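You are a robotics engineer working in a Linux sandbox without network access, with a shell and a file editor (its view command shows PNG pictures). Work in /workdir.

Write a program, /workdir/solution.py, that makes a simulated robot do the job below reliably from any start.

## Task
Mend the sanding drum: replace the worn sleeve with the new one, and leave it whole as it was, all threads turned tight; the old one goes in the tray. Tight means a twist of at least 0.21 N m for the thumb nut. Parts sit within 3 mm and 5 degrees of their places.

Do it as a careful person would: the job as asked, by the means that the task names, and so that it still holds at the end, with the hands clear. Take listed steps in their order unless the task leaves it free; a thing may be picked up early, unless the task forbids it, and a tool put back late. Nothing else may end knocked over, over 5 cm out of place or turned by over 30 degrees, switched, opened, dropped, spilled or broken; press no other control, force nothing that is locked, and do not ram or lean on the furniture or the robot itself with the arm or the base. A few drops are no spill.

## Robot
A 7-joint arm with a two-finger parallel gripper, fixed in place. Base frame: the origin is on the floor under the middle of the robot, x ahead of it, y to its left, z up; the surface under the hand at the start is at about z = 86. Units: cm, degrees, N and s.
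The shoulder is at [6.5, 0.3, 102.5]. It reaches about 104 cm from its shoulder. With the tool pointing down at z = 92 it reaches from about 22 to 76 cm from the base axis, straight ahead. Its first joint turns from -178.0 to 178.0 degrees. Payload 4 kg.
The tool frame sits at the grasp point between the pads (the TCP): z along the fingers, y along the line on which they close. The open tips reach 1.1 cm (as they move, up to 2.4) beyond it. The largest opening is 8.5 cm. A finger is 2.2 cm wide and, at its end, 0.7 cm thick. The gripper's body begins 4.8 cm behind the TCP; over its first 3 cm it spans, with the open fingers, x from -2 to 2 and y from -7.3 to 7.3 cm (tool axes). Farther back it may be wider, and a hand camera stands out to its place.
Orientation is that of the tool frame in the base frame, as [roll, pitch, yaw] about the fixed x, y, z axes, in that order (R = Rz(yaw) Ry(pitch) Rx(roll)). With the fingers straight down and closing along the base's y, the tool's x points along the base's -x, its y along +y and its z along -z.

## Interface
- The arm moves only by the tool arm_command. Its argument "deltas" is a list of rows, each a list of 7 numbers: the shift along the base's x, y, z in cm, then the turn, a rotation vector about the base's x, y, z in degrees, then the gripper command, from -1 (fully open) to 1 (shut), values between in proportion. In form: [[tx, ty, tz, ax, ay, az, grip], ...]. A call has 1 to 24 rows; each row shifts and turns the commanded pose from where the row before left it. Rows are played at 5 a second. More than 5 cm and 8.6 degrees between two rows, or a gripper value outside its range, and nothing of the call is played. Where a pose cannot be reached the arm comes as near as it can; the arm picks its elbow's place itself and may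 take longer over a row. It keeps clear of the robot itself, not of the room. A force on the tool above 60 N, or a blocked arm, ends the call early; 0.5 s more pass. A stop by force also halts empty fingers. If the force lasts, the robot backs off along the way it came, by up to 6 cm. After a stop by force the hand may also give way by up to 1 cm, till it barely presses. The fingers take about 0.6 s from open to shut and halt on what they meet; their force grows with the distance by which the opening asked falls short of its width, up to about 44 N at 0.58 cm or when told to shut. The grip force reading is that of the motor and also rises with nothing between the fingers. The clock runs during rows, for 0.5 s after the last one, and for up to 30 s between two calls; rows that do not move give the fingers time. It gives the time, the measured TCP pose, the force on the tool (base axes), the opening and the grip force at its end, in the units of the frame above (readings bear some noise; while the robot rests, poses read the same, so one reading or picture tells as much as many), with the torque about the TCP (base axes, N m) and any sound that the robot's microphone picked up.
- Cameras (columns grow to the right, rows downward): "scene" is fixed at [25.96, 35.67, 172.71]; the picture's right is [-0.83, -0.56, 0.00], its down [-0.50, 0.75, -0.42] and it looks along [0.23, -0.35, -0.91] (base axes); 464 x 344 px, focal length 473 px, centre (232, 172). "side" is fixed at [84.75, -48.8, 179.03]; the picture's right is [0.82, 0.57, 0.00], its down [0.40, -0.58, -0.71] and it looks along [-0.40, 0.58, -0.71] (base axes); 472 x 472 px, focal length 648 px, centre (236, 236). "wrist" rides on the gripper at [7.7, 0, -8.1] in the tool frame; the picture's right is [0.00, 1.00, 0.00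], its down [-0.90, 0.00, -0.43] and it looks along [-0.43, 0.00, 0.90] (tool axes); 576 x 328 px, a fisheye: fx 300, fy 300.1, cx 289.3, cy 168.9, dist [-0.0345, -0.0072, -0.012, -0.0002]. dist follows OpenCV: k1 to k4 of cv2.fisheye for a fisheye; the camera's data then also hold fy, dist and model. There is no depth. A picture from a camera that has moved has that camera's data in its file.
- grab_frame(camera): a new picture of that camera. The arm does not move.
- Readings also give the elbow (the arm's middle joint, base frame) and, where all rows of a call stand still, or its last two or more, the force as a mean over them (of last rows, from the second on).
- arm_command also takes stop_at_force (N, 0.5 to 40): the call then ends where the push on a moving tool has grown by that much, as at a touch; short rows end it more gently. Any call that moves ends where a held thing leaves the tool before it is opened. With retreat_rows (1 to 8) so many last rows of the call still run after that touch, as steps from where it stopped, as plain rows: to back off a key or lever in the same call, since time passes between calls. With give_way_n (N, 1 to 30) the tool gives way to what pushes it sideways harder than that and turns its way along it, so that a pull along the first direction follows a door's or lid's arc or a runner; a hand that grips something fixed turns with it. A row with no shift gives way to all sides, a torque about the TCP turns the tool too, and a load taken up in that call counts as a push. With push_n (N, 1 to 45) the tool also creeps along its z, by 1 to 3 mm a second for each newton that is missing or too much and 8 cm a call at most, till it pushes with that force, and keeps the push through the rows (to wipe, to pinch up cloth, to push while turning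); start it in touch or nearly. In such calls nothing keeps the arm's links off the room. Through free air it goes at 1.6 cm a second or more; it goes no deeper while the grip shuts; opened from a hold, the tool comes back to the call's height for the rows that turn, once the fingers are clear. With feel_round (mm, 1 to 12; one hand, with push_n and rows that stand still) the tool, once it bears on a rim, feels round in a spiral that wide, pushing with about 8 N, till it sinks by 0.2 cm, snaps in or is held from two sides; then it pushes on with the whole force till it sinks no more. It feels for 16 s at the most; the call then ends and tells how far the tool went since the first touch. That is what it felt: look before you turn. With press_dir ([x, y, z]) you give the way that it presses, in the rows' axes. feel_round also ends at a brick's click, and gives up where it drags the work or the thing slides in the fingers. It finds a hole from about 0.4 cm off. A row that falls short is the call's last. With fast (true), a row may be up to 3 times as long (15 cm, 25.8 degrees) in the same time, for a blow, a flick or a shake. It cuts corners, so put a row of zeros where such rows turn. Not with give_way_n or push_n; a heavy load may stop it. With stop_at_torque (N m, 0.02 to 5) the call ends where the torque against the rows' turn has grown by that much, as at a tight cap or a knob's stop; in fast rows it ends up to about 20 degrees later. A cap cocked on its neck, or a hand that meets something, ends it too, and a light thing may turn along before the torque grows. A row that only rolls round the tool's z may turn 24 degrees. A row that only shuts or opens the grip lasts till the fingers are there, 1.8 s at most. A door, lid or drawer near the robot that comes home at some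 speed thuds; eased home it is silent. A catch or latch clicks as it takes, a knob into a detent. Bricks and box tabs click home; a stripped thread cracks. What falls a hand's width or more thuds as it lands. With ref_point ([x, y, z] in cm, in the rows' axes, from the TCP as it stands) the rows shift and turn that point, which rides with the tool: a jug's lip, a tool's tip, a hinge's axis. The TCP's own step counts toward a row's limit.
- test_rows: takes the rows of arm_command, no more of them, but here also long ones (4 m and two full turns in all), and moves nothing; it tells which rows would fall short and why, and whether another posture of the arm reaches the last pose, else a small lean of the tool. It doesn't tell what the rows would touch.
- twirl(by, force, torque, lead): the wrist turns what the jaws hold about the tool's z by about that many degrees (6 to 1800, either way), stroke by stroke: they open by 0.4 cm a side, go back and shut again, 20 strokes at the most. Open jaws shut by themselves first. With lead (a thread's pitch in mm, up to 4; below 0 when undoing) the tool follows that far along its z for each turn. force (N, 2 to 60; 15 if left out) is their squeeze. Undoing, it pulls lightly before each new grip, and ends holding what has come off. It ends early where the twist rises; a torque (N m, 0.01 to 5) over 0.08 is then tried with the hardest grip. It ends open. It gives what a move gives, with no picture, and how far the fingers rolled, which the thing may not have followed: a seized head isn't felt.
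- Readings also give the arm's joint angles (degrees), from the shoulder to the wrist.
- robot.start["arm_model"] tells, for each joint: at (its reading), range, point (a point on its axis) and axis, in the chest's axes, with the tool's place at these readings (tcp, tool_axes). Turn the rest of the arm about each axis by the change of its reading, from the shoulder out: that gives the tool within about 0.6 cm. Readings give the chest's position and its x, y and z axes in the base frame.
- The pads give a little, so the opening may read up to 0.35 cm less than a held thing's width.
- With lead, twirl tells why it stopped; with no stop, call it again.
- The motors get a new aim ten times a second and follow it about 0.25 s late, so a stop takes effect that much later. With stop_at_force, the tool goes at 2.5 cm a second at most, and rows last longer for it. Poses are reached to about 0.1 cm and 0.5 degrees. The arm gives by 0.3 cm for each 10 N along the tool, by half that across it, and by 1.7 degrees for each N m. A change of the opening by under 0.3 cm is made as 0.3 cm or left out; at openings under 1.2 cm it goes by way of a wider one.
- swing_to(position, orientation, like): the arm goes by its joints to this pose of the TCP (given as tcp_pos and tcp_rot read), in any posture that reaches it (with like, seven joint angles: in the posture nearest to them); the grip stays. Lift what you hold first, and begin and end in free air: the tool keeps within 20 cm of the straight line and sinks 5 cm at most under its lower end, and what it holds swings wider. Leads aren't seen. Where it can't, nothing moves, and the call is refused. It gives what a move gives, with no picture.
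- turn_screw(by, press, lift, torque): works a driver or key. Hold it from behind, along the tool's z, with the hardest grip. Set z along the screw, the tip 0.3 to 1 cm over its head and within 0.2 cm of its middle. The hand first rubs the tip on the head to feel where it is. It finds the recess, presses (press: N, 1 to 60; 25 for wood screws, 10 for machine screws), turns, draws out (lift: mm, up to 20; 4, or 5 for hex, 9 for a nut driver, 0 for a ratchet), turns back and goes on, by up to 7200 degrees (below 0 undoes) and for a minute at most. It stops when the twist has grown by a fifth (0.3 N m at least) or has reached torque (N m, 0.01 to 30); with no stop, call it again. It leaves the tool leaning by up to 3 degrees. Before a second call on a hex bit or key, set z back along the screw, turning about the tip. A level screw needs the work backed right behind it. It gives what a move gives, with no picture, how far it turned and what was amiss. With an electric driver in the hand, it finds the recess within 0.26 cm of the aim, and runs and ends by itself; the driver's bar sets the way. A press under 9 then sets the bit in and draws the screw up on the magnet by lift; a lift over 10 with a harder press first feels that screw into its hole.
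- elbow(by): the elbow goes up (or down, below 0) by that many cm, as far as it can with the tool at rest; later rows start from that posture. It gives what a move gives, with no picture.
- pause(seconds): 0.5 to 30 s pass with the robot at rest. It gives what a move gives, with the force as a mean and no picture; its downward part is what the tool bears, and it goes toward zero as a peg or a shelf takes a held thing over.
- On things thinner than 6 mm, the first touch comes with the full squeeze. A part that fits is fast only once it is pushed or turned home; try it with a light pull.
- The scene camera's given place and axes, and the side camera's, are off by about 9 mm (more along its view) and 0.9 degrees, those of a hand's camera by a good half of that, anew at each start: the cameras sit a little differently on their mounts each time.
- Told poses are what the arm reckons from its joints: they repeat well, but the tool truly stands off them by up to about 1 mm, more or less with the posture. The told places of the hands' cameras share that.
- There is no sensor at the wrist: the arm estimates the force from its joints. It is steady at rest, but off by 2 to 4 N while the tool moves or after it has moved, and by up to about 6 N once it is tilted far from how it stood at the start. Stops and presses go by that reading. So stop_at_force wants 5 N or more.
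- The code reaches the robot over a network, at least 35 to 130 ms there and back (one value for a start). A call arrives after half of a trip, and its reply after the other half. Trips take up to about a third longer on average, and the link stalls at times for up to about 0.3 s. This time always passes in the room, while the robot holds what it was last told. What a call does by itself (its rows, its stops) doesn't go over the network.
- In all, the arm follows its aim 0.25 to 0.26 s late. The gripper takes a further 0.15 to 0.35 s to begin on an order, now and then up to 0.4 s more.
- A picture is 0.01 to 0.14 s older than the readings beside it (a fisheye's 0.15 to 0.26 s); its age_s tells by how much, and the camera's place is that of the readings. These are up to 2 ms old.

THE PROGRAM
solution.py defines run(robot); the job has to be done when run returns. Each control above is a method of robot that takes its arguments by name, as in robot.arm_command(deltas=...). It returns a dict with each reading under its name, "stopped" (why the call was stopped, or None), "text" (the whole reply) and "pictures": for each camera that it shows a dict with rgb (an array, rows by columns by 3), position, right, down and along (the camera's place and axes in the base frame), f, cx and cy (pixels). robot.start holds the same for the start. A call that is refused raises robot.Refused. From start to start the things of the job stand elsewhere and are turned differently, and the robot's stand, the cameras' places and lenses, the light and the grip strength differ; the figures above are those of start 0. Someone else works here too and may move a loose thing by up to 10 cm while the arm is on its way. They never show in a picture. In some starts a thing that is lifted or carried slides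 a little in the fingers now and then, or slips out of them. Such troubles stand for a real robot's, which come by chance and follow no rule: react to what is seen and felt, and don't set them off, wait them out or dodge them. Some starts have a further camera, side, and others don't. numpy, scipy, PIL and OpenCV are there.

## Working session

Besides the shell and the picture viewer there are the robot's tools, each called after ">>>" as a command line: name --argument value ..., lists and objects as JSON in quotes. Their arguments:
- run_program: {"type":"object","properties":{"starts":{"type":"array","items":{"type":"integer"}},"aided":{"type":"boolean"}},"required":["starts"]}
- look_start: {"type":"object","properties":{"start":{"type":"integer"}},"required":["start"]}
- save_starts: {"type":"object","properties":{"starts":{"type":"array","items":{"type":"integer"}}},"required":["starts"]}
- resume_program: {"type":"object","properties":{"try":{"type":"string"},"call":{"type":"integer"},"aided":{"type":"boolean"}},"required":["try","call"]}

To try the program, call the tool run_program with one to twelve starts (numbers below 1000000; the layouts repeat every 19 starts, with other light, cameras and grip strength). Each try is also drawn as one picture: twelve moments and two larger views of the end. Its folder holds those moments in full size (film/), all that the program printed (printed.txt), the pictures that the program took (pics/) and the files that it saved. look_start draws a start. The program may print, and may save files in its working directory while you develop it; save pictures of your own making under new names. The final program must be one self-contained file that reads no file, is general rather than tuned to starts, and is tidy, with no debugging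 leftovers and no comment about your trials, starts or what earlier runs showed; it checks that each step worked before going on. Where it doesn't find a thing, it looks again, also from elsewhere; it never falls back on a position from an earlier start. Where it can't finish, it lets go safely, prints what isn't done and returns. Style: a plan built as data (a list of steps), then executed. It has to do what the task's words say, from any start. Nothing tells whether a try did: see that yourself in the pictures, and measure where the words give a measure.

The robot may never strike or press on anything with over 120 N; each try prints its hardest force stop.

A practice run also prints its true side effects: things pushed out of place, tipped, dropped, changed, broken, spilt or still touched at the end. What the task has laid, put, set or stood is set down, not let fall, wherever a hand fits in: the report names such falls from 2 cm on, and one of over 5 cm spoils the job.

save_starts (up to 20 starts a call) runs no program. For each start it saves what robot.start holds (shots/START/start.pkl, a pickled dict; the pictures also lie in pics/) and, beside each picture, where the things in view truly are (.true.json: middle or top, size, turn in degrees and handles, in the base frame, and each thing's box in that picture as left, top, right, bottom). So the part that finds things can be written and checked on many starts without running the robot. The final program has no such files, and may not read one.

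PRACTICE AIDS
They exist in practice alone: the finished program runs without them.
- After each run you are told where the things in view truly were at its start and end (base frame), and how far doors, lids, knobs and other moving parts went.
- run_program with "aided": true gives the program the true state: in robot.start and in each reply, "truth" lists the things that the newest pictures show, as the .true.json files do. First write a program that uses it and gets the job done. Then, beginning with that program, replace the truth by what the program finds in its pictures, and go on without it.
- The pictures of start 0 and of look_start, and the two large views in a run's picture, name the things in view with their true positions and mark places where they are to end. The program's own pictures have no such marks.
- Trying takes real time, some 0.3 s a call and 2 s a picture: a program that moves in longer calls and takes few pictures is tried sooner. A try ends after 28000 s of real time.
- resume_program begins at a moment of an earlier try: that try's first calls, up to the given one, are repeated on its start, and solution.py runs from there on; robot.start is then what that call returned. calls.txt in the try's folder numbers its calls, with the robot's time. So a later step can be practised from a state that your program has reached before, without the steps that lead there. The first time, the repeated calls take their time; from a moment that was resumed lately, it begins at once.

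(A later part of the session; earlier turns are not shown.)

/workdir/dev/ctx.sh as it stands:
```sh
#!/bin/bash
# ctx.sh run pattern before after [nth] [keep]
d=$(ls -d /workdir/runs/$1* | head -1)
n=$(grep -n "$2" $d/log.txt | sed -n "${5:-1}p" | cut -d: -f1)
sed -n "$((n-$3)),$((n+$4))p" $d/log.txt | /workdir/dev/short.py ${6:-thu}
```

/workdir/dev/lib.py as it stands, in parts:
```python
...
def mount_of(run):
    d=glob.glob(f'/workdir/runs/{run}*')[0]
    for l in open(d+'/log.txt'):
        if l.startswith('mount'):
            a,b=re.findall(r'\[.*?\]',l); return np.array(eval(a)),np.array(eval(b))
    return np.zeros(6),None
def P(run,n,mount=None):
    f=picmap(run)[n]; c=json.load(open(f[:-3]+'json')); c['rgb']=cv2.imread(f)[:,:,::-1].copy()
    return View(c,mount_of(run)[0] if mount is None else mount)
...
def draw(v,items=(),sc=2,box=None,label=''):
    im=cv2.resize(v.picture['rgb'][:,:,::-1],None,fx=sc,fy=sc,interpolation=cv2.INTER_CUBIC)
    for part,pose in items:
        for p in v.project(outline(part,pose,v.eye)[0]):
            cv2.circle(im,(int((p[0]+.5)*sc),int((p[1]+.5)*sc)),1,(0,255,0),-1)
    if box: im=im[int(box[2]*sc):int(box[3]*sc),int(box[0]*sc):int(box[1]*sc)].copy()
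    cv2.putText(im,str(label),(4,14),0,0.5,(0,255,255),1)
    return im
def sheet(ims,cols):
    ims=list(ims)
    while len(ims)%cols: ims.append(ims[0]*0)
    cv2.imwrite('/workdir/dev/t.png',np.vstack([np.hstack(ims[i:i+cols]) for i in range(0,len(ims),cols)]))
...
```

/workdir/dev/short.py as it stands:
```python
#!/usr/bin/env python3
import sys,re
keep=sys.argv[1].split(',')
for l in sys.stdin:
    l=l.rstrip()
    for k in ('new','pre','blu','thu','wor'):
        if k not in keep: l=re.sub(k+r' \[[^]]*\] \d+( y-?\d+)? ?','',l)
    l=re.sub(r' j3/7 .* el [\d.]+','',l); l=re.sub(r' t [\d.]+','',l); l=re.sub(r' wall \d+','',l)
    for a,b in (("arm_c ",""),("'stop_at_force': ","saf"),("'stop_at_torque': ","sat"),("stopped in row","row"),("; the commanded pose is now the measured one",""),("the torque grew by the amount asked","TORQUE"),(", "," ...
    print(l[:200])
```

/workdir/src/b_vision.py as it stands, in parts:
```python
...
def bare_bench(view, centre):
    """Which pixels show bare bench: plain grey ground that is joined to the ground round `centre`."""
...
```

```bash
cd /workdir && grep -n "PRINT" runs/013_start5/log.txt | head -20; dev/ctx.sh 013_start5 "> screw_on" 0 175 1 thu | cut -c1-170
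```

```text
556:PRINT screw the thumb nut tight: the thumb nut is not screwed home
890:PRINT screw the thumb nut tight: the thumb nut is not screwed home
983:PRINT screw the thumb nut tight: the thumb nut does not come off
1237:PRINT screw the thumb nut tight: the thumb nut is not screwed home
1238:PRINT Not done: screw the thumb nut tight; stand clear
> screw_on thumb nut
> locate thumb nut
 #249 [67.39,2.9,105.22] [9.9,0.2,2.7] F [-0.4,1.9,0.6] Tz 0.03 gap 4.77 0.0
 #250 [58.34,-6.05,105.19] [-9.8,0.1,68.2] F [-0.8,1.1,-0.9] Tz -0.02 gap 4.77 0.0
 #251 {saf12} [58.35,-6.08,94.64] [-9.8,0.2,68.2] F [0.1,1.0,0.8] Tz 0.07 gap 4.77 0.2
 #252 pic thu [58.4,-6.1,86.9] 0 y16 
close thumb nut 0.92 [58.33 -6.14 86. ]
> pick_up thumb nut 
 #253 [58.31,-6.07,91.26] [-9.8,0.2,68.2] F [-0.3,1.5,0.3] Tz -0.07 gap 4.77 0.1
 #254 {saf8} [58.37,-6.09,88.66] [-9.8,0.2,68.1] F [-1.1,1.0,-1.0] Tz 0.06 gap 4.77 0.1
 #255 pic thu [58.4,-6.1,86.9] 0 y16 
 #256 [58.38,-6.1,88.67] [-9.8,0.2,68.1] F [-1.1,0.9,-1.1] Tz 0.04 gap 3.08 37.1
 #257 pic thu [58.4,-6.1,87.0] 1 y16 
 #258 [58.37,-6.05,90.16] [-9.8,0.2,68.1] F [-0.6,0.1,-0.7] Tz -0.02 gap 3.08 36.7
 #259 pic thu [58.3,-6.1,88.5] 1 y16 
hold thumb nut steady 0.72 [-0.05 -0.01 -0. ] free 0.71 [-0.07 -0.01 -0.01] 0.71 foot [58.29 -6.16 87.49]
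> thread_on thumb nut 
 #260 [58.34,-6.05,105.21] [-9.8,0.2,68.2] F [-3.0,0.8,-2.5] Tz -0.21 gap 3.08 36.7
 #261 [67.36,3.0,105.22] [-9.9,0.2,122.7] F [-1.0,0.6,-1.3] Tz -0.09 gap 3.08 36.7
 #262 pic thu [67.3,3.0,103.5] 1 y71 
hold thumb nut SLID 0.79 [ 0.13 -0.01 -0. ] free 0.78 [ 0.14 -0.02 -0.04] 0.57 foot [ 67.31  2.99 102.59]
 #263 [67.41,3.0,101.76] [-9.8,0.2,122.7] F [-1.0,1.4,-0.7] Tz -0.18 gap 3.08 36.4
 #264 [67.42,2.96,101.69] [9.8,-0.2,122.6] F [0.1,1.3,-1.8] Tz 0.01 gap 3.08 37.2
 #265 pic thu [67.4,3.0,100.0] 1 y71 
hold thumb nut steady 0.77 [ 0.01 -0.01 -0. ] free 0.78 [-0.02 -0.01 0.04] 0.4 foot [67.36 2.98 99.06]
 #266 {saf7} [67.41,2.98,100.77] [9.8,-0.2,122.7] F [-0.5,2.1,0.6] Tz -0.05 gap 3.08 36.9 row 5: FORCE
 #267 {saf7} [67.4,2.98,100.77] [9.8,-0.2,122.6] F [-0.7,2.4,0.3] Tz -0.05 gap 3.08 36.8 row 4: FORCE
threaded thumb nut 98.14
 #268 {'push_n': 6} [67.41,2.96,100.64] [-9.7,0.2,-117.1] F [-1.4,1.2,4.4] Tz -0.02 gap 3.08 44.7
 #269 {saf10} [67.42,2.96,100.64] [-9.7,0.2,-117.2] F [-2.3,0.9,-2.8] Tz -0.11 gap 3.04 44.1 row 6: FORCE
 #270 [67.41,2.96,100.65] [-9.7,0.2,-117.2] F [-2.2,1.8,0.3] Tz -0.04 gap 4.24 0.1
> run_down 
 #271 [67.32,2.98,100.77] [-9.7,0.2,-117.2] F [-0.9,1.2,-0.4] Tz 0.0 gap 4.24 0.2
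 #272 [67.29,2.89,100.75] [9.7,-0.1,122.6] F [0.2,1.2,0.4] Tz -0.13 gap 4.24 0.1
 #273 [67.41,2.99,100.8] [9.7,-0.1,122.6] F [1.9,2.9,1.6] Tz -0.08 gap 3.04 36.4
 #274 {sat0.41000000000000003} [67.43,2.96,100.68] [-9.9,-0.1,-117.2] F [3.2,2.0,-0.2] Tz -0.06 gap 3.04 36.3
 #275 [67.33,2.98,100.69] [-9.9,-0.1,-117.2] F [-0.3,2.2,-1.6] Tz -0.14 gap 4.24 0.0
 #276 [67.36,2.9,100.7] [9.9,-0.1,122.9] F [-0.9,1.9,-1.5] Tz -0.16 gap 4.24 0.0
 #277 [67.41,2.94,100.74] [9.9,0.0,122.9] F [1.8,2.8,-1.5] Tz -0.12 gap 3.04 36.8
 #278 {sat0.41000000000000003} [67.43,2.98,100.65] [-9.8,0.1,-117.0] F [4.2,1.3,0.0] Tz -0.15 gap 3.04 36.4
 #279 [67.43,2.98,100.66] [-9.8,0.1,-117.0] F [0.0,0.3,-1.0] Tz -0.15 gap 4.28 0.2
 #280 [67.22,2.87,100.49] [-9.8,0.1,-117.0] F [-1.2,-0.3,-1.4] Tz -0.12 gap 4.28 0.0
 #281 [67.2,2.9,100.49] [9.8,-0.4,122.4] F [0.4,1.8,-0.4] Tz -0.29 gap 4.28 0.0
 #282 [67.41,2.97,100.48] [9.6,-0.2,122.4] F [3.3,1.7,-0.1] Tz -0.1 gap 3.04 43.9
 #283 {sat0.41000000000000003} [67.41,2.95,100.39] [9.9,-0.1,-117.6] F [4.9,1.4,-0.9] Tz 0.21 gap 3.04 44.1
 #284 [67.41,2.95,100.39] [9.9,-0.2,-117.7] F [-0.8,0.9,-1.1] Tz 0.16 gap 4.24 0.1
 #285 [67.24,2.84,100.33] [9.7,-0.2,122.5] F [0.5,1.8,0.5] Tz -0.1 gap 4.24 0.0
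 #286 [67.41,2.95,100.4] [9.4,-0.1,122.5] F [4.4,2.9,0.4] Tz -0.13 gap 3.04 36.1
 #287 {sat0.41000000000000003} [67.43,2.97,100.32] [-0,-0.2,-117.4] F [5.1,1.5,-1.1] Tz -0.09 gap 3.0 36.0
 #288 [67.43,2.97,100.32] [0,-0.2,-117.5] F [-0.8,1.1,-1.0] Tz -0.08 gap 4.24 0.2
 #289 [67.14,2.88,100.41] [0,-0.2,-117.5] F [-1.0,1.5,-0.9] Tz 0.1 gap 4.24 0.0
 #290 [67.13,2.8,100.4] [9.6,0.2,122.8] F [-0.9,1.3,0.6] Tz -0.06 gap 4.24 0.1
 #291 [67.37,2.95,100.48] [9.3,0.2,122.8] F [4.5,2.4,0.3] Tz -0.16 gap 3.04 36.4
 #292 {sat0.41000000000000003} [67.44,2.94,100.36] [-0,0.3,-117.1] F [4.3,3.3,-0.1] Tz -0.02 gap 3.04 35.3
 #293 [67.44,2.95,100.36] [-0,0.3,-117.1] F [-1.5,1.5,-0.6] Tz 0.04 gap 4.24 0.0
 #294 [67.19,2.82,100.25] [9.6,0.0,122.8] F [-0.3,0.4,-0.7] Tz -0.04 gap 4.24 0.1
 #295 [67.37,2.95,100.3] [9.4,0.1,122.8] F [4.6,3.1,-0.7] Tz -0.17 gap 3.0 44.3
 #296 {sat0.41000000000000003} [67.42,2.94,100.17] [0,0.2,-117.2] F [5.4,2.5,1.3] Tz 0.09 gap 3.0 44.2
 #297 [67.43,2.94,100.18] [0,0.2,-117.4] F [-0.7,1.0,-0.4] Tz 0.11 gap 4.24 0.0
 #298 [67.12,2.83,100.12] [9.7,0.3,122.5] F [0.4,2.4,-1.4] Tz -0.1 gap 4.24 0.1
 #299 [67.38,2.99,100.15] [9.1,0.3,122.5] F [3.0,2.8,-0.6] Tz -0.12 gap 3.04 36.0
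 #300 {sat0.41000000000000003} [67.4,2.93,100.06] [-0,0.4,-117.2] F [4.1,3.4,0.3] Tz -0.05 gap 3.0 36.6
 #301 [67.4,2.93,100.06] [-0,0.4,-117.2] F [-0.9,2.5,0.3] Tz -0.07 gap 4.24 0.1
 #302 [67.15,2.8,100.04] [9.7,0.0,122.6] F [0.3,0.6,0.3] Tz -0.09 gap 4.24 0.0
 #303 [67.36,2.99,100.08] [9.3,0.0,122.6] F [7.2,3.1,0.0] Tz 0.09 gap 3.0 36.0
 #304 {sat0.41000000000000003} [67.42,2.93,99.98] [-0,0.2,-117.1] F [5.3,4.1,1.4] Tz 0.07 gap 3.0 36.1
 #305 [67.42,2.93,99.98] [-0,0.1,-117.1] F [-0.7,2.4,0.3] Tz 0.01 gap 4.24 0.0
 #306 [67.16,2.82,99.94] [9.6,0.1,122.6] F [-0.6,0.6,-0.1] Tz -0.08 gap 4.24 0.1
 #307 [67.39,2.97,99.98] [9.3,0.2,122.6] F [5.5,2.6,0.5] Tz -0.13 gap 3.04 35.9
 #308 {sat0.41000000000000003} [67.42,2.89,99.98] [9.6,0.0,91.4] F [-0.6,-0.8,-0.5] Tz -0.32 gap 3.0 36.7 row 4: TORQUE
 #309 [67.44,3.01,99.96] [9.6,0.0,91.9] F [-0.1,0.9,-0.4] Tz -0.18 gap 4.77 0.0
 #310 [67.36,3.07,105.25] [9.6,0.0,91.9] F [-0.2,1.9,0.4] Tz -0.11 gap 4.77 0.1
 #311 [67.26,2.83,105.27] [-9.8,0.0,2.7] F [-0.9,1.4,0.8] Tz 0.0 gap 4.77 0.1
 #312 pic thu [67.4,3.0,98.3] 0 y47 
on drum thumb nut 0.74 -0.01
 #313 [67.23,2.86,102.16] [-9.8,0.0,2.7] F [0.0,2.2,0.2] Tz -0.17 gap 4.77 0.0
 #314 [67.33,2.88,102.17] [9.7,0.1,2.7] F [-0.4,0.8,0.3] Tz -0.08 gap 4.77 0.1
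 #315 [67.34,2.9,102.2] [-9.8,-0.1,2.7] F [-0.8,0.8,-0.1] Tz -0.13 gap 4.77 0.0
 #316 {saf8} [67.35,2.91,100.08] [-9.8,-0.1,2.7] F [-1.0,0.6,0.2] Tz -0.1 gap 4.77 0.0
 #317 [67.36,2.9,100.09] [-9.8,-0.1,2.7] F [-1.1,0.8,0.2] Tz -0.1 gap 4.24 0.1
 #318 [67.36,2.89,100.07] [-9.9,-0.1,32.5] F [0.6,0.9,-0.3] Tz -0.11 gap 4.24 0.1
 #319 [67.35,2.91,100.08] [0,-0.1,32.4] F [0.2,1.4,-0.3] Tz -0.31 gap 3.04 36.5
 #320 {sat0.41000000000000003} [67.35,2.92,100.04] [0,0.0,30.7] F [-1.0,1.4,-0.3] Tz -0.49 gap 3.04 36.2 row 3: TORQUE
 #321 [67.35,2.92,100.04] [0,-0.1,31.3] F [-0.1,0.2,0.1] Tz -0.18 gap 4.24 0.0
 #322 [67.35,2.92,100.03] [0,-0.1,33.1] F [-1.0,1.3,0.2] Tz -0.25 gap 4.24 0.0
 #323 [67.35,2.92,100.04] [0,0.0,33.1] F [-1.7,1.5,1.0] Tz -0.13 gap 3.04 35.7
 #324 {sat0.41000000000000003} [67.32,3.0,100.0] [-9.9,-0.1,-26.8] F [-0.1,5.8,-1.8] Tz -0.07 gap 3.04 36.2
> run_down 
 #325 [67.31,2.91,100.1] [-9.9,-0.1,-26.8] F [-0.5,0.5,-0.9] Tz -0.06 gap 4.24 0.1
 #326 [67.31,2.91,100.11] [-9.9,-0.1,-26.8] F [-0.2,0.4,-0.9] Tz -0.06 gap 4.24 0.0
 #327 [67.38,2.95,100.07] [-9.9,0.0,123.4] F [-0.7,0.4,-0.9] Tz -0.05 gap 4.24 0.1
 #328 [67.42,2.97,100.08] [-0,0.0,123.3] F [-0.3,1.0,1.2] Tz -0.28 gap 3.04 36.5
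 #329 {sat0.41000000000000003} [67.34,2.8,100.01] [-9.8,-0.1,-116.8] F [-0.2,-2.2,-0.9] Tz -0.26 gap 3.04 35.4
 #330 [67.34,2.9,100.01] [-9.8,-0.1,-116.8] F [-1.4,1.0,-1.2] Tz -0.08 gap 4.24 0.0
 #331 [67.34,2.9,100.02] [-9.8,-0.1,-116.8] F [-1.4,1.3,-0.9] Tz -0.08 gap 4.24 0.2
 #332 [67.35,2.96,100.08] [0,-0.1,123.1] F [-1.2,1.2,0.0] Tz -0.1 gap 4.24 0.1
 #333 [67.4,2.99,100.09] [9.9,-0.2,123.0] F [0.9,2.1,1.0] Tz -0.12 gap 3.04 36.5
 #334 {sat0.41000000000000003} [67.36,2.84,100.01] [-9.9,-0.2,-117.2] F [0.3,-1.3,0.0] Tz -0.13 gap 3.08 35.9
 #335 [67.38,2.93,100.0] [-9.9,-0.2,-116.7] F [0.3,1.7,-0.5] Tz -0.04 gap 4.24 0.0
 #336 [67.38,2.93,100.0] [-9.9,-0.2,-116.7] F [0.2,1.8,-0.6] Tz -0.03 gap 4.24 0.1
 #337 [67.35,2.9,100.02] [9.9,-0.1,123.1] F [-1.9,1.3,-0.5] Tz 0.14 gap 4.24 0.0
 #338 [67.41,2.95,100.04] [9.8,-0.1,122.9] F [2.5,2.9,-0.1] Tz 0.16 gap 3.08 36.5
 #339 {sat0.41000000000000003} [67.35,2.84,100.0] [-9.8,-0.2,-116.9] F [-0.5,-0.7,0.4] Tz -0.1 gap 3.08 36.3
 #340 [67.32,2.9,99.98] [-9.9,-0.2,-116.9] F [-0.4,1.1,-0.3] Tz -0.16 gap 4.28 0.0
 #341 [67.32,2.9,99.98] [-9.9,-0.2,-116.9] F [-0.5,0.7,-0.2] Tz -0.14 gap 4.28 0.0
 #342 [67.34,2.87,100.01] [9.9,0.0,123.2] F [-0.2,0.9,0.0] Tz -0.11 gap 4.28 0.0
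 #343 [67.39,2.96,100.03] [9.9,0.0,123.1] F [1.6,1.0,0.5] Tz -0.15 gap 3.08 35.7
 #344 {sat0.41000000000000003} [67.38,2.87,99.94] [0,0.1,-116.7] F [-0.8,0.7,0.7] Tz -0.05 gap 3.08 35.7
 #345 [67.38,2.87,99.94] [0,0.1,-116.7] F [-0.9,0.5,0.2] Tz -0.05 gap 4.28 0.0
 #346 [67.38,2.87,99.94] [0,0.1,-116.7] F [-0.9,0.3,0.0] Tz -0.07 gap 4.28 0.1
 #347 [67.34,2.88,99.98] [0,-0.2,123.4] F [-0.9,0.4,0.4] Tz -0.03 gap 4.28 0.0
 #348 [67.43,2.93,100.01] [9.9,-0.2,123.3] F [1.1,1.8,0.9] Tz -0.07 gap 3.08 36.1
 #349 {sat0.41000000000000003} [67.35,2.82,99.93] [-9.9,0.1,-116.7] F [0.3,-1.0,0.4] Tz -0.15 gap 3.08 36.3
 #350 [67.35,2.81,99.93] [-9.9,0.1,-116.8] F [0.1,1.1,-0.2] Tz -0.16 gap 4.77 0.1
 #351 [67.35,2.86,105.18] [-9.9,0.1,-116.8] F [-1.6,0.0,-1.0] Tz -0.25 gap 4.77 0.1
 #352 [67.38,3.1,105.17] [9.9,0.0,2.8] F [-0.5,0.0,-0.3] Tz -0.03 gap 4.77 0.1
 #353 pic thu [67.4,3.0,98.3] 0 y42 
on drum thumb nut 0.79 -0.08
 #354 [67.37,3.16,102.09] [9.9,0.0,2.8] F [-0.1,0.7,0.1] Tz -0.15 gap 4.77 0.0
 #355 [67.33,2.94,102.11] [9.9,0.0,2.8] F [0.3,1.5,0.2] Tz -0.17 gap 4.77 0.1
 #356 {saf8} [67.32,2.99,99.98] [9.9,0.0,2.8] F [-0.6,0.6,-0.4] Tz -0.09 gap 4.77 0.0
 #357 [67.32,2.98,99.99] [9.9,0.0,2.8] F [-0.5,0.7,-0.4] Tz -0.1 gap 4.28 0.1
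 #358 [67.32,2.98,100.02] [9.9,-0.1,32.9] F [-0.8,0.9,0.0] Tz -0.07 gap 4.28 0.0
 #359 [67.35,2.94,100.02] [9.9,-0.1,32.7] F [0.3,2.1,0.2] Tz -0.15 gap 3.08 44.3
 #360 {sat0.41000000000000003} [67.36,2.95,100.01] [0,-0.1,27.6] F [0.5,1.0,-0.9] Tz -0.5 gap 3.04 43.0 row 4: TORQUE
 #361 [67.37,2.96,99.99] [0,-0.1,28.4] F [0.0,1.8,-1.0] Tz -0.07 gap 4.24 0.0
 #362 [67.37,2.98,99.99] [-0,-0.1,33.4] F [-0.3,0.9,-1.5] Tz -0.23 gap 4.24 0.0
 #363 [67.4,2.96,99.98] [9.9,-0.1,33.3] F [-0.2,0.8,-1.6] Tz -0.31 gap 3.08 38.2
 #364 {sat0.41000000000000003} [67.39,2.99,99.95] [-9.9,-0.1,-26.2] F [0.4,2.1,-0.2] Tz -0.14 gap 3.08 38.2
> run_down 
 #365 [67.39,2.99,99.96] [-9.9,-0.1,-26.2] F [0.1,1.6,-0.1] Tz -0.16 gap 4.28 0.0
 #366 [67.39,2.87,100.08] [-9.9,-0.1,-26.2] F [-0.5,0.7,-0.2] Tz -0.19 gap 4.28 0.0
 #367 [67.37,2.91,100.06] [-0,0.1,123.4] F [-0.7,1.4,0.5] Tz -0.1 gap 4.28 0.0
 #368 [67.39,2.95,100.05] [9.9,0.1,123.3] F [1.9,2.2,0.2] Tz -0.23 gap 3.08 36.0
 #369 {sat0.41000000000000003} [67.38,2.86,99.99] [-0,-0.2,-116.5] F [-1.4,-0.4,-0.2] Tz -0.18 gap 3.08 36.0
 #370 [67.37,2.88,99.94] [0,-0.2,-116.6] F [0.7,1.5,1.0] Tz -0.11 gap 4.28 0.1
 #371 [67.38,2.89,100.05] [0,-0.2,-116.6] F [0.1,1.5,1.7] Tz -0.22 gap 4.28 0.0
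 #372 [67.37,2.94,100.04] [9.9,0.1,123.4] F [-0.6,1.6,-0.5] Tz 0.06 gap 4.28 0.0
 #373 [67.41,2.98,100.06] [9.9,0.2,123.4] F [2.2,2.5,-0.4] Tz 0.02 gap 3.08 35.4
 #374 {sat0.41000000000000003} [67.37,2.85,99.94] [-9.8,0.2,-116.6] F [1.0,-0.5,-0.7] Tz 0.06 gap 3.08 36.1
 #375 [67.37,2.92,99.96] [-9.9,0.2,-116.6] F [-1.5,0.8,-1.4] Tz 0.07 gap 4.28 0.1
 #376 [67.37,2.92,99.95] [-9.9,0.2,-116.6] F [-1.7,1.0,-1.3] Tz 0.06 gap 4.28 0.0
 #377 [67.39,2.87,99.97] [0,-0.1,123.6] F [-0.5,1.0,0.7] Tz 0.14 gap 4.28 0.1
 #378 [67.44,2.92,99.99] [9.9,0.0,123.5] F [2.1,0.5,0.6] Tz 0.05 gap 3.08 35.9
 #379 {sat0.41000000000000003} [67.37,2.86,99.93] [-9.9,0.1,-116.5] F [-0.1,-1.6,1.1] Tz 0.11 gap 3.12 35.3
 #380 [67.38,2.92,99.89] [-9.9,0.1,-116.5] F [1.3,0.9,-1.0] Tz -0.02 gap 4.28 0.1
 #381 [67.38,2.91,99.89] [-9.9,0.1,-116.5] F [1.5,0.8,-0.9] Tz -0.02 gap 4.28 0.0
 #382 [67.38,2.91,99.92] [9.9,0.0,123.5] F [-0.1,0.7,-0.2] Tz -0.11 gap 4.28 0.0
 #383 [67.43,2.94,99.93] [9.8,0.0,123.4] F [2.5,2.3,0.3] Tz -0.23 gap 3.12 39.8
 #384 {sat0.41000000000000003} [67.36,2.82,99.92] [-9.7,-0.1,-116.9] F [0.1,0.2,0.5] Tz 0.16 gap 3.12 40.0
 #385 [67.36,2.82,99.92] [-9.8,-0.1,-117.1] F [0.2,2.0,-1.4] Tz 0.12 gap 4.28 0.0
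 #386 [67.38,3.01,100.01] [-9.8,-0.1,-117.1] F [-0.1,1.1,-1.4] Tz 0.05 gap 4.28 0.2
 #387 [67.33,2.99,99.99] [9.9,0.3,122.7] F [-0.9,0.4,0.1] Tz -0.03 gap 4.28 0.1
 #388 [67.36,3.01,100.0] [9.9,0.3,122.6] F [1.2,1.7,0.0] Tz -0.08 gap 3.12 37.1
 #389 {sat0.41000000000000003} [67.4,2.88,99.94] [9.8,0.0,79.1] F [-0.3,0.8,0.0] Tz -0.18 gap 3.08 34.6 row 4: TORQUE
 #390 [67.4,2.93,99.94] [9.9,0.0,79.3] F [0.4,0.2,0.2] Tz 0.0 gap 4.77 0.0
 #391 [67.42,2.96,105.22] [9.8,0.0,79.3] F [-1.0,0.9,1.2] Tz -0.14 gap 4.77 0.1
 #392 [67.42,2.96,105.24] [-9.8,-0.1,3.3] F [0.4,0.6,-0.1] Tz 0.01 gap 4.77 0.1
 #393 pic thu [67.4,3.0,98.3] 0 y39 
on drum thumb nut 0.73 -0.02
 #394 [67.42,2.94,102.16] [-9.8,-0.1,3.3] F [-0.7,0.6,-0.4] Tz -0.01 gap 4.77 0.1
 #395 [67.34,2.93,102.16] [9.7,0.0,2.8] F [-0.8,0.4,0.0] Tz -0.14 gap 4.77 0.2
 #396 {saf8} [67.39,2.96,100.09] [9.7,0.0,2.8] F [-1.0,0.9,0.2] Tz -0.17 gap 4.77 0.1
 #397 [67.39,2.96,100.11] [9.7,0.0,2.8] F [-0.5,1.2,-0.1] Tz -0.18 gap 4.24 0.0
 #398 [67.35,2.96,100.1] [9.8,-0.3,32.8] F [0.1,1.0,-1.2] Tz -0.09 gap 4.24 0.1
 #399 [67.37,2.93,100.06] [9.8,-0.2,32.8] F [0.5,0.1,-0.4] Tz -0.01 gap 3.12 37.9
 #400 {sat0.41000000000000003} [67.38,2.99,100.0] [0,0.0,-27.1] F [0.8,3.5,-0.9] Tz -0.14 gap 3.12 37.6
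 #401 [67.33,2.9,100.12] [-9.9,-0.2,-27.3] F [-0.2,0.8,-0.5] Tz -0.12 gap 4.31 0.0
 #402 [67.35,2.97,100.06] [9.7,-0.2,32.8] F [-0.5,-0.2,-1.1] Tz 0.01 gap 4.31 0.0
 #403 [67.38,2.94,100.07] [9.7,-0.2,32.7] F [0.0,-0.1,-0.4] Tz 0.03 gap 3.12 40.4
 #404 {sat0.41000000000000003} [67.35,2.93,100.01] [-9.9,0.1,19.8] F [0.8,1.1,-0.3] Tz -0.01 gap 3.04 37.7 row 7: TORQUE
> run_down 
 #405 [67.35,2.93,100.01] [-9.9,0.1,19.9] F [0.9,1.0,-0.4] Tz -0.02 gap 4.24 0.1
 #406 [67.34,2.94,100.12] [-9.9,0.1,19.9] F [0.6,1.5,-1.0] Tz 0.03 gap 4.24 0.1
 #407 [67.3,2.93,100.07] [9.8,-0.1,122.9] F [-0.2,0.4,-0.4] Tz 0.01 gap 4.24 0.0
 #408 [67.39,2.98,100.1] [9.6,-0.1,122.9] F [1.7,1.1,0.0] Tz -0.08 gap 3.12 38.3
```

```bash
cd /workdir && grep -h -o "Tz.*gap.*el [0-9.]* .\+" runs/013_start*/log.txt | sed 's/.* el [0-9.]* //; s/row [0-9]*/row N/g; s/[0-9.]\+ cm/X cm/g' | sort | uniq -c | sort -rn | head -20; for s in 1 6; do echo == $s; dev/ctx.sh 013_start$s "held thing left" 14 12 1 blu; done
```

```text
    183 stopped in row N: FORCE
     47 stopped in row N: the torque grew by the amount asked; the commanded pose is now the measured one
      1 stopped in row N: the held thing left the tool; the commanded pose is now the measured one
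      1 heard: thud
== 1
 #99 [52.56,12.98,105.21] [-9.8,-0.1,15.6] F [-1.3,-0.9,-0.2] Tz 0.11 gap 3.84 0.2
 #100 pic blu [52.4,13.0,96.8] 0 
on drum blue collar 0.84 -0.02
> pull_off blue collar 
 #101 [52.49,12.97,101.24] [-9.8,-0.1,15.6] F [-0.3,0.0,0.5] Tz 0.02 gap 3.84 0.0
 #102 {saf8} [52.52,12.98,98.85] [-9.8,-0.1,15.6] F [-1.6,-0.6,0.7] Tz 0.18 gap 3.84 0.1
 #103 [52.52,12.97,98.86] [-9.8,-0.1,15.6] F [-0.9,-0.8,-0.5] Tz 0.06 gap 2.11 33.3
 #104 pic blu [52.4,13.0,96.9] 0 
 #105 {saf20} [52.52,13.01,101.77] [-9.8,-0.1,15.6] F [-1.0,0.3,-2.1] Tz -0.08 gap 2.11 33.0
 #106 pic blu [52.4,13.0,99.8] 0 
hold blue collar SLID 0.63 [0.04 0.02 0. ] free 0.68 [-0.13 0.01 0.22] 0.21 foot [52.34 12.94 98.99]
> set_down 
 #107 [52.51,12.96,105.17] [-9.8,-0.1,15.6] F [-0.5,-0.2,-0.7] Tz -0.01 gap 2.11 33.6
 #108 [50.69,34.11,105.2] [-9.8,-0.1,22.2] F [-0.3,-1.6,-0.3] Tz 0.08 gap 2.11 33.3
 #109 {saf12} [50.7,34.13,93.2] [-9.8,-0.1,22.2] F [-0.5,0.0,-0.6] Tz 0.28 gap 0.99 0.1 row 24: the held thing left the tool
PRINT take off the blue collar: the arm did not arrive (row 24: the held thing left the tool)
> set_aside blue collar
 #110 [50.66,34.09,105.25] [-9.9,-0.1,22.2] F [-1.0,-1.1,-1.5] Tz 0.15 gap 1.31 0.1
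 #111 [47.21,11.45,113.44] [0,-25.1,15.8] F [0.1,-0.9,-1.7] Tz 0.16 gap 1.31 0.0
 #112 pic blu [50.6,34.0,86.5] 0 
free place blue collar [51.98 2.46 86. ] 3.62
PRINT take off the blue collar: the blue collar has slipped out of the fingers
> set_aside blue collar
 #113 [47.22,11.46,113.44] [-9.9,-25.1,15.8] F [0.0,-0.9,-1.6] Tz 0.13 gap 1.31 0.1
 #114 pic blu [50.6,34.0,86.5] 0 
free place blue collar [51.98 2.46 86. ] 3.82
> locate blue collar
== 6sed: invalid option -- '1'
Usage: sed [OPTION]... {script-only-if-no-other-script} [input-file]...

  -n, --quiet, --silent
                 suppress automatic printing of pattern space
      --debug
                 annotate program execution
  -e script, --expression=script
                 add the script to the commands to be executed
  -f script-file, --file=script-file
                 add the contents of script-file to the commands to be executed
  --follow-symlinks
                 follow symlinks when processing in place
  -i[SUFFIX], --in-place[=SUFFIX]
                 edit files in place (makes backup if SUFFIX supplied)
  -l N, --line-length=N
                 specify the desired line-wrap length for the 'l' command
  --posix
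                 disable all GNU extensions.
  -E, -r, --regexp-extended
                 use extended regular expressions in the script
                 (for portability use POSIX -E).
  -s, --separate
                 consider files as separate rather than as a single,
                 continuous long stream.
      --sandbox
                 operate in sandbox mode (disable e/r/w commands).
  -u, --unbuffered
                 load minimal amounts of data from the input files and flush
                 the output buffers more often
  -z, --null-data
                 separate lines by NUL characters
      --help     display this help and exit
      --version  output version information and exit

If no -e, --expression, -f, or --file option is given, then the first
non-option argument is taken as the sed script to interpret.  All
remaining arguments are names of input files; if no input files are
specified, then the standard input is read.

GNU sed home page: <https://www.gnu.org/software/sed/>.
General help using GNU software: <https://www.gnu.org/gethelp/>.
```

```bash
cd /workdir && grep -h "SLID" runs/013_start*/log.txt | cut -c1-170 | head -40; for s in 0 1 2 5 6 7 8 9; do echo == $s; head -c 700 runs/013_start$s/printed.txt; done
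```

```text
hold thumb nut SLID 0.61 [ 0.02 -0.04  0.  ] free 0.72 [-0.07 -0.14  0.11] -0.12 foot [56.86 -6.99 89.96]
hold new sleeve SLID 0.77 [-0.04  0.    0.  ] free 0.87 [-0.22 -0.05  0.15] 0.53 foot [58.44 29.27 87.31]
hold blue collar SLID 0.56 [ 0.   -0.01  0.  ] free 0.64 [-0.22 -0.01  0.27] 0.9 foot [52.19  8.01 98.87]
hold thumb nut SLID 0.76 [ 0.14 -0.05  0.  ] free 0.79 [ 0.04 -0.06  0.11] 0.6 foot [57.05 -1.97 89.98]
hold blue collar SLID 0.63 [0.04 0.02 0.  ] free 0.68 [-0.13  0.01  0.22] 0.21 foot [52.34 12.94 98.99]
hold new sleeve SLID 0.74 [ 0.03 -0.02  0.  ] free 0.81 [-0.08 -0.05  0.09] 0.63 foot [57.51 21.29 87.43]
hold worn sleeve SLID 0.69 [ 0.    0.01 -0.  ] free 0.81 [-0.23 -0.03  0.15] 1.4 foot [62.28  3.04 99.2 ]
hold thumb nut SLID 0.74 [0.1  0.07 0.  ] free 0.76 [-0.04  0.07  0.15] 0.69 foot [ 62.53   3.14 100.34]
hold thumb nut SLID 0.73 [-0.09  0.09  0.  ] free 0.74 [-0.14  0.09  0.04] 0.12 foot [58.12 -6.05 90.07]
hold worn sleeve SLID 0.26 [-0.05  0.01 -0.  ] free 0.74 [-0.22  0.01  0.53] 1.58 foot [67.16  2.9  98.82]
hold thumb nut SLID 0.79 [ 0.13 -0.01 -0.  ] free 0.78 [ 0.14 -0.02 -0.04] 0.57 foot [ 67.31   2.99 102.59]
hold thumb nut SLID 0.48 [-0.07  0.01 -0.  ] free 0.77 [-0.16 -0.05 -0.06] 0.85 foot [ 67.39   2.7  100.57]
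hold thumb nut SLID 0.72 [-0.12  0.04 -0.  ] free 0.73 [-0.17  0.05  0.06] -0.07 foot [ 67.69  -2.44 100.36]
hold thumb nut SLID 0.68 [ 0.12  0.02 -0.  ] free 0.68 [0.11 0.02 0.01] 0.36 foot [59.24 24.79 89.98]
hold thumb nut SLID 0.69 [-0.12  0.07 -0.  ] free 0.7 [-0.13  0.07  0.03] -0.7 foot [61.75 -6.55 90.05]
hold thumb nut SLID 0.71 [ 0.17 -0.   -0.  ] free 0.74 [0.08 0.   0.13] -0.25 foot [69.62  1.58 89.93]
hold thumb nut SLID 0.75 [-0.15  0.    0.  ] free 0.76 [-0.14  0.    0.  ] -0.33 foot [ 52.63   2.68 100.52]
hold thumb nut SLID 0.73 [0.12 0.08 0.  ] free 0.73 [0.09 0.09 0.02] 1.0 foot [ 56.66 -11.75  90.06]
hold blue collar SLID 0.6 [ 0.05 -0.04 -0.  ] free 0.67 [-0.09 -0.02  0.17] 0.86 foot [52.36  2.92 98.92]
hold blue collar SLID 0.6 [ 0.02 -0.   -0.  ] free 0.67 [-0.14  0.    0.21] 0.82 foot [52.32  2.86 98.92]
== 0
take off the thumb nut: the arm did not arrive (out of reach)
screw the thumb nut tight: the thumb nut is not screwed home
screw the thumb nut tight: the thumb nut is not screwed home
screw the thumb nut tight: the thumb nut does not come off
screw the thumb nut tight: the arm did not arrive (out of reach)
Not done: screw the thumb nut tight; stand clear
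== 1
take off the blue collar: the arm did not arrive (stopped in row 24: the held thing left the tool; the commanded pose is now the measured one)
take off the blue collar: the blue collar has slipped out of the fingers
screw the thumb nut tight: the arm did not arrive (out of reach)
screw the thumb nut tight: the arm did not arrive (out of reach)
The drum is mended.
== 2
take off the thumb nut: the arm did not arrive (out of reach)
screw the thumb nut tight: the thumb nut is not screwed home
screw the thumb nut tight: the thumb nut does not come off
The drum is mended.
== 5
screw the thumb nut tight: the thumb nut is not screwed home
screw the thumb nut tight: the thumb nut is not screwed home
screw the thumb nut tight: the thumb nut does not come off
screw the thumb nut tight: the thumb nut is not screwed home
Not done: screw the thumb nut tight; stand clear
== 6
take off the thumb nut: the arm did not arrive (out of reach)
take off the blue collar: there is no room for the hand at the blue collar
take off the blue collar: the blue collar has slipped out of the fingers
take off the blue collar: there is no room for the hand at the blue collar
take off the blue collar: there is no room for the hand at the blue collar
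Not done: take off the blue collar; take off the pressure plate; put the worn sleeve in the tray; put on the new sleeve; put back the pressure plate; 
== 7
take off the thumb nut: the arm did not arrive (out of reach)
put back the blue collar: the blue collar is no longer where it was
put back the blue collar: something is in the way
put back the blue collar: something is in the way
put back the blue collar: something is in the way
Not done: put back the blue collar; screw the thumb nut tight; stand clear
== 8
take off the thumb nut: the arm did not arrive (out of reach)
take off the pressure plate: there is no free place on the bench
take off the pressure plate: there is no free place on the bench
take off the pressure plate: there is no free place on the bench
take off the pressure plate: there is no free place on the bench
Not done: take off the pressure plate; put the worn sleeve in the tray; put on the new sleeve; put back the pressure plate; put back the blue collar; 
== 9
take off the thumb nut: the arm did not arrive (out of reach)
screw the thumb nut tight: the thumb nut is no longer where it was
screw the thumb nut tight: the arm did not arrive (out of reach)
screw the thumb nut tight: the arm did not arrive (out of reach)
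screw the thumb nut tight: the arm did not arrive (out of reach)
Not done: screw the thumb nut tight; stand clear
```

```bash
cd /workdir && dev/ctx.sh 013_start6 "no room for the hand" 16 26 1 blu; echo; dev/ctx.sh 013_start7 "in the way" 24 8 1 blu
```

```text
free place blue collar [56.91 0.91 86. ] 2.9
> locate blue collar
 #109 [61.95,-1.92,113.39] [9.9,-25.2,-1.7] F [-1.8,1.9,0.7] Tz -0.07 gap 3.84 0.0
 #110 [67.4,-2.1,105.29] [-9.9,-0.1,-1.8] F [-3.0,-0.3,1.0] Tz -0.02 gap 3.84 0.1
 #111 pic blu [67.4,-2.0,96.8] 0 
on drum blue collar 0.8 -0.0
> pull_off blue collar 
 #112 [67.41,-2.15,101.3] [-9.9,-0.1,-1.8] F [-2.2,1.7,1.8] Tz 0.02 gap 3.84 0.0
 #113 [67.41,-2.07,101.28] [-9.9,-0.1,-1.8] F [-0.4,0.4,2.2] Tz 0.1 gap 3.84 0.2
 #114 {saf8} [67.43,-2.09,98.94] [-9.9,-0.1,-1.8] F [-1.8,0.3,2.0] Tz 0.01 gap 3.84 0.0
 #115 [67.43,-2.1,98.95] [-9.9,-0.1,-1.8] F [-1.7,0.4,2.3] Tz -0.04 gap 2.21 32.5
 #116 pic blu [67.4,-2.1,96.9] 0 
 #117 {saf20} [67.42,-2.08,101.91] [-9.9,-0.1,-1.8] F [-2.1,2.6,0.4] Tz 0.19 gap 2.21 32.5
 #118 pic blu [67.4,-2.1,99.8] 0 
hold blue collar steady 0.64 [-0.01 0.01 -0. ] free 0.67 [-0.1  0.01 0.1 ] 0.74 foot [67.4 -2.14 99.26]
> set_down 
PRINT take off the blue collar: there is no room for the hand at the blue collar
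> set_aside blue collar
 #119 [67.47,-2.11,105.26] [-9.9,-0.1,-1.8] F [-2.2,0.6,2.5] Tz 0.08 gap 2.21 32.8
 #120 [61.91,-1.91,113.43] [9.9,-25.1,-1.9] F [-1.6,2.5,0.5] Tz -0.05 gap 2.21 32.6
 #121 pic blu [62.8,-1.9,111.5] 25 
free place blue collar [ 63.41 -12.09 86. ] 3.37
 #122 pic blu [62.8,-1.9,111.5] 25 
hold blue collar steady 0.0 [0.01 0.02 0. ] free 0.0 [-0.08 0.02 0.13] -24.79 foot [ 63.01 -2.03 111.02]
PRINT take off the blue collar: the blue collar has slipped out of the fingers
> set_aside blue collar
 #123 [61.92,-1.91,113.4] [9.9,-25.1,-1.9] F [-1.6,2.4,0.3] Tz -0.04 gap 2.21 32.6
 #124 pic blu [62.8,-1.9,111.5] 25 
free place blue collar [ 63.41 -12.09 86. ] 3.4
> locate blue collar
 #125 [61.92,-1.91,113.4] [9.9,-25.1,-1.9] F [-1.7,2.4,0.6] Tz -0.04 gap 3.8 0.0 heard: thud
 #126 [59.51,-1.93,107.42] [9.9,-25.1,-1.9] F [-1.4,2.1,1.1] Tz 0.04 gap 3.8 0.0
 #127 pic blu [63.1,-1.7,89.3] 0 
PRINT take off the blue collar: there is no room for the hand at the blue collar
> set_aside blue collar
 #128 [61.94,-1.92,113.42] [9.9,-25.1,-1.9] F [-2.5,0.3,2.2] Tz 0.17 gap 3.8 0.1
 #129 pic blu [63.1,-1.7,89.3] 0 
free place blue collar [ 67.91 -12.59 86. ] 4.31
> locate blue collar
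PRINT take off the blue collar: there is no room for the hand at the blue collar
PRINT Not done: take off the blue collar; take off the pressure plate; put the worn sleeve in the tray; put on the new sleeve; put back the pressure plate; put back the blue collar; screw the thumb nu

 #241 [57.38,8.04,104.78] [-9.8,-0.3,8.7] F [0.1,0.3,0.9] Tz -0.14 gap 3.8 0.0
 #242 [57.39,8.0,105.28] [-9.8,-0.3,8.7] F [1.0,-0.2,0.2] Tz -0.1 gap 3.8 0.0
 #243 [56.88,-2.12,105.26] [0,0.2,43.0] F [0.6,0.3,0.6] Tz 0.0 gap 3.8 0.1
 #244 {saf12} [56.88,-2.1,94.67] [0,0.2,43.0] F [1.4,-0.2,1.6] Tz 0.03 gap 3.8 0.0
 #245 pic blu [56.9,-2.1,86.5] 0 
close blue collar 0.91 [56.87 -2.09 86. ]
> pick_up blue collar 
 #246 [56.88,-2.12,90.57] [0,0.2,43.0] F [1.3,0.2,1.0] Tz 0.01 gap 3.8 0.0
 #247 {saf8} [56.88,-2.15,88.65] [0,0.2,43.0] F [0.5,0.1,1.5] Tz 0.04 gap 3.8 0.0
 #248 pic blu [49.4,-1.8,86.5] 0 
PRINT put back the blue collar: the blue collar is no longer where it was
> put_on blue collar
> locate blue collar
 #249 [56.88,-2.07,105.29] [9.9,0.2,43.0] F [1.5,-1.1,-0.8] Tz -0.14 gap 3.8 0.0
 #250 [56.88,-2.07,105.27] [0,0.2,43.0] F [1.6,-1.1,-1.0] Tz -0.13 gap 3.8 0.1
 #251 {saf12} [56.89,-2.05,94.77] [0,0.2,43.0] F [1.7,-0.4,1.3] Tz -0.06 gap 3.8 0.1
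 #252 pic blu [49.4,-1.8,86.5] 0 
close blue collar None None
 #253 [56.89,-2.08,105.39] [9.9,0.2,43.0] F [-0.2,-1.0,0.2] Tz -0.07 gap 3.8 0.0
 #254 [53.4,-1.92,107.53] [9.9,-24.9,-2.0] F [1.0,-0.3,0.8] Tz -0.22 gap 3.8 0.1
 #255 pic blu [49.4,-1.8,86.5] 0 
 #256 [50.7,-1.47,105.64] [9.8,-24.0,-140.5] F [1.1,0.6,0.9] Tz 0.02 gap 3.8 0.1
 #257 [50.55,-1.42,105.46] [-0,-23.9,-152.0] F [0.7,0.0,1.1] Tz -0.01 gap 3.8 0.0
 #258 {saf12} [50.46,-1.39,95.17] [0,-24.0,-152.0] F [1.6,0.5,1.3] Tz 0.25 gap 3.8 0.0
PRINT put back the blue collar: something is in the way
> put_on blue collar
> locate blue collar
 #259 [50.55,-1.41,105.6] [-0,-23.9,-152.0] F [0.7,0.6,0.3] Tz -0.08 gap 3.8 0.0
 #260 [50.55,-1.42,105.58] [-0,-24.0,-152.0] F [0.4,0.6,0.2] Tz -0.06 gap 3.8 0.0
 #261 {saf12} [50.48,-1.39,95.28] [-0,-24.0,-152.0] F [1.5,0.2,1.8] Tz 0.14 gap 3.8 0.0
PRINT put back the blue collar: something is in the way
> put_on blue collar
> locate blue collar
```

```bash
cd /workdir/dev && cat show.py && python3 show.py 013_start6 2 1 108 118 122 127; grep -n "free place\|no free" ../runs/013_start8/log.txt | head; dev=1; /workdir/dev/ctx.sh 013_start8 "no free place" 4 1 1 pre
```

```text
from lib import *
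run=sys.argv[1]; cols=int(sys.argv[2]); sc=float(sys.argv[3])
sheet([draw(P(run,int(n),np.zeros(6)),sc=sc,label=n) for n in sys.argv[4:]],cols)
34:free place thumb nut [60.54  3.47 86.  ] 3.17
85:free place thumb nut [69.54  1.47 86.  ] 4.09
133:free place blue collar [59.04  6.97 86.  ] 1.59
165:PRINT take off the pressure plate: there is no free place on the bench
169:PRINT take off the pressure plate: there is no free place on the bench
173:PRINT take off the pressure plate: there is no free place on the bench
177:PRINT take off the pressure plate: there is no free place on the bench
> set_aside pressure plate
 #134 [58.98,6.96,105.22] [9.6,0.2,-7.4] F [-0.4,2.4,-0.7] Tz -0.11 gap 3.83 0.0
 #135 [62.12,11.83,113.4] [9.8,-24.9,12.1] F [-0.4,-1.1,-1.1] Tz -0.13 gap 3.83 0.1
 #136 pic pre [67.4,13.0,95.6] 0 
PRINT take off the pressure plate: there is no free place on the bench
> set_aside pressure plate
```

View /workdir/dev/t.png

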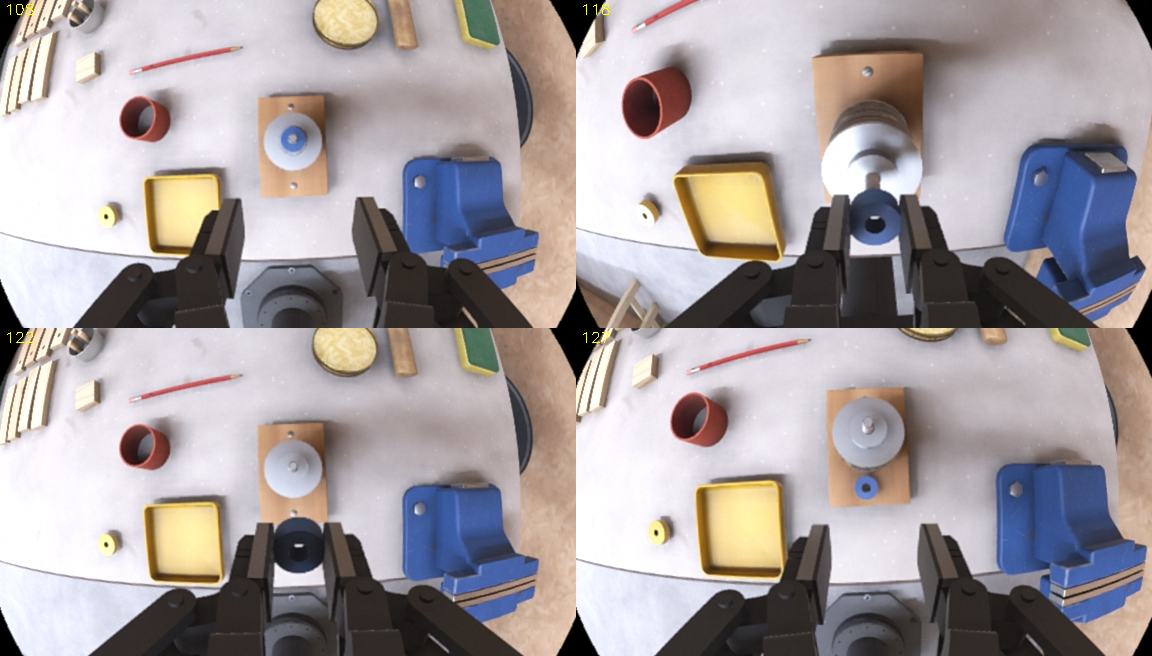

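```bash
cd /workdir/dev && cat > t5.py <<'E'
from lib import *
ims=[]
for run,n in [('013_start8',136),('013_start7',255)]:
    v=P(run,n); ax=mount_of(run)[1]
    im=draw(v,sc=1,label=run); ims.append(im)
    b=bare_bench(v,ax); im2=im.copy(); im2[b]=(im2[b]*0.5+np.array([0,100,0])).astype(np.uint8); ims.append(im2)
sheet(ims,2)
E
python3 t5.py
```

```text
(no output)
```

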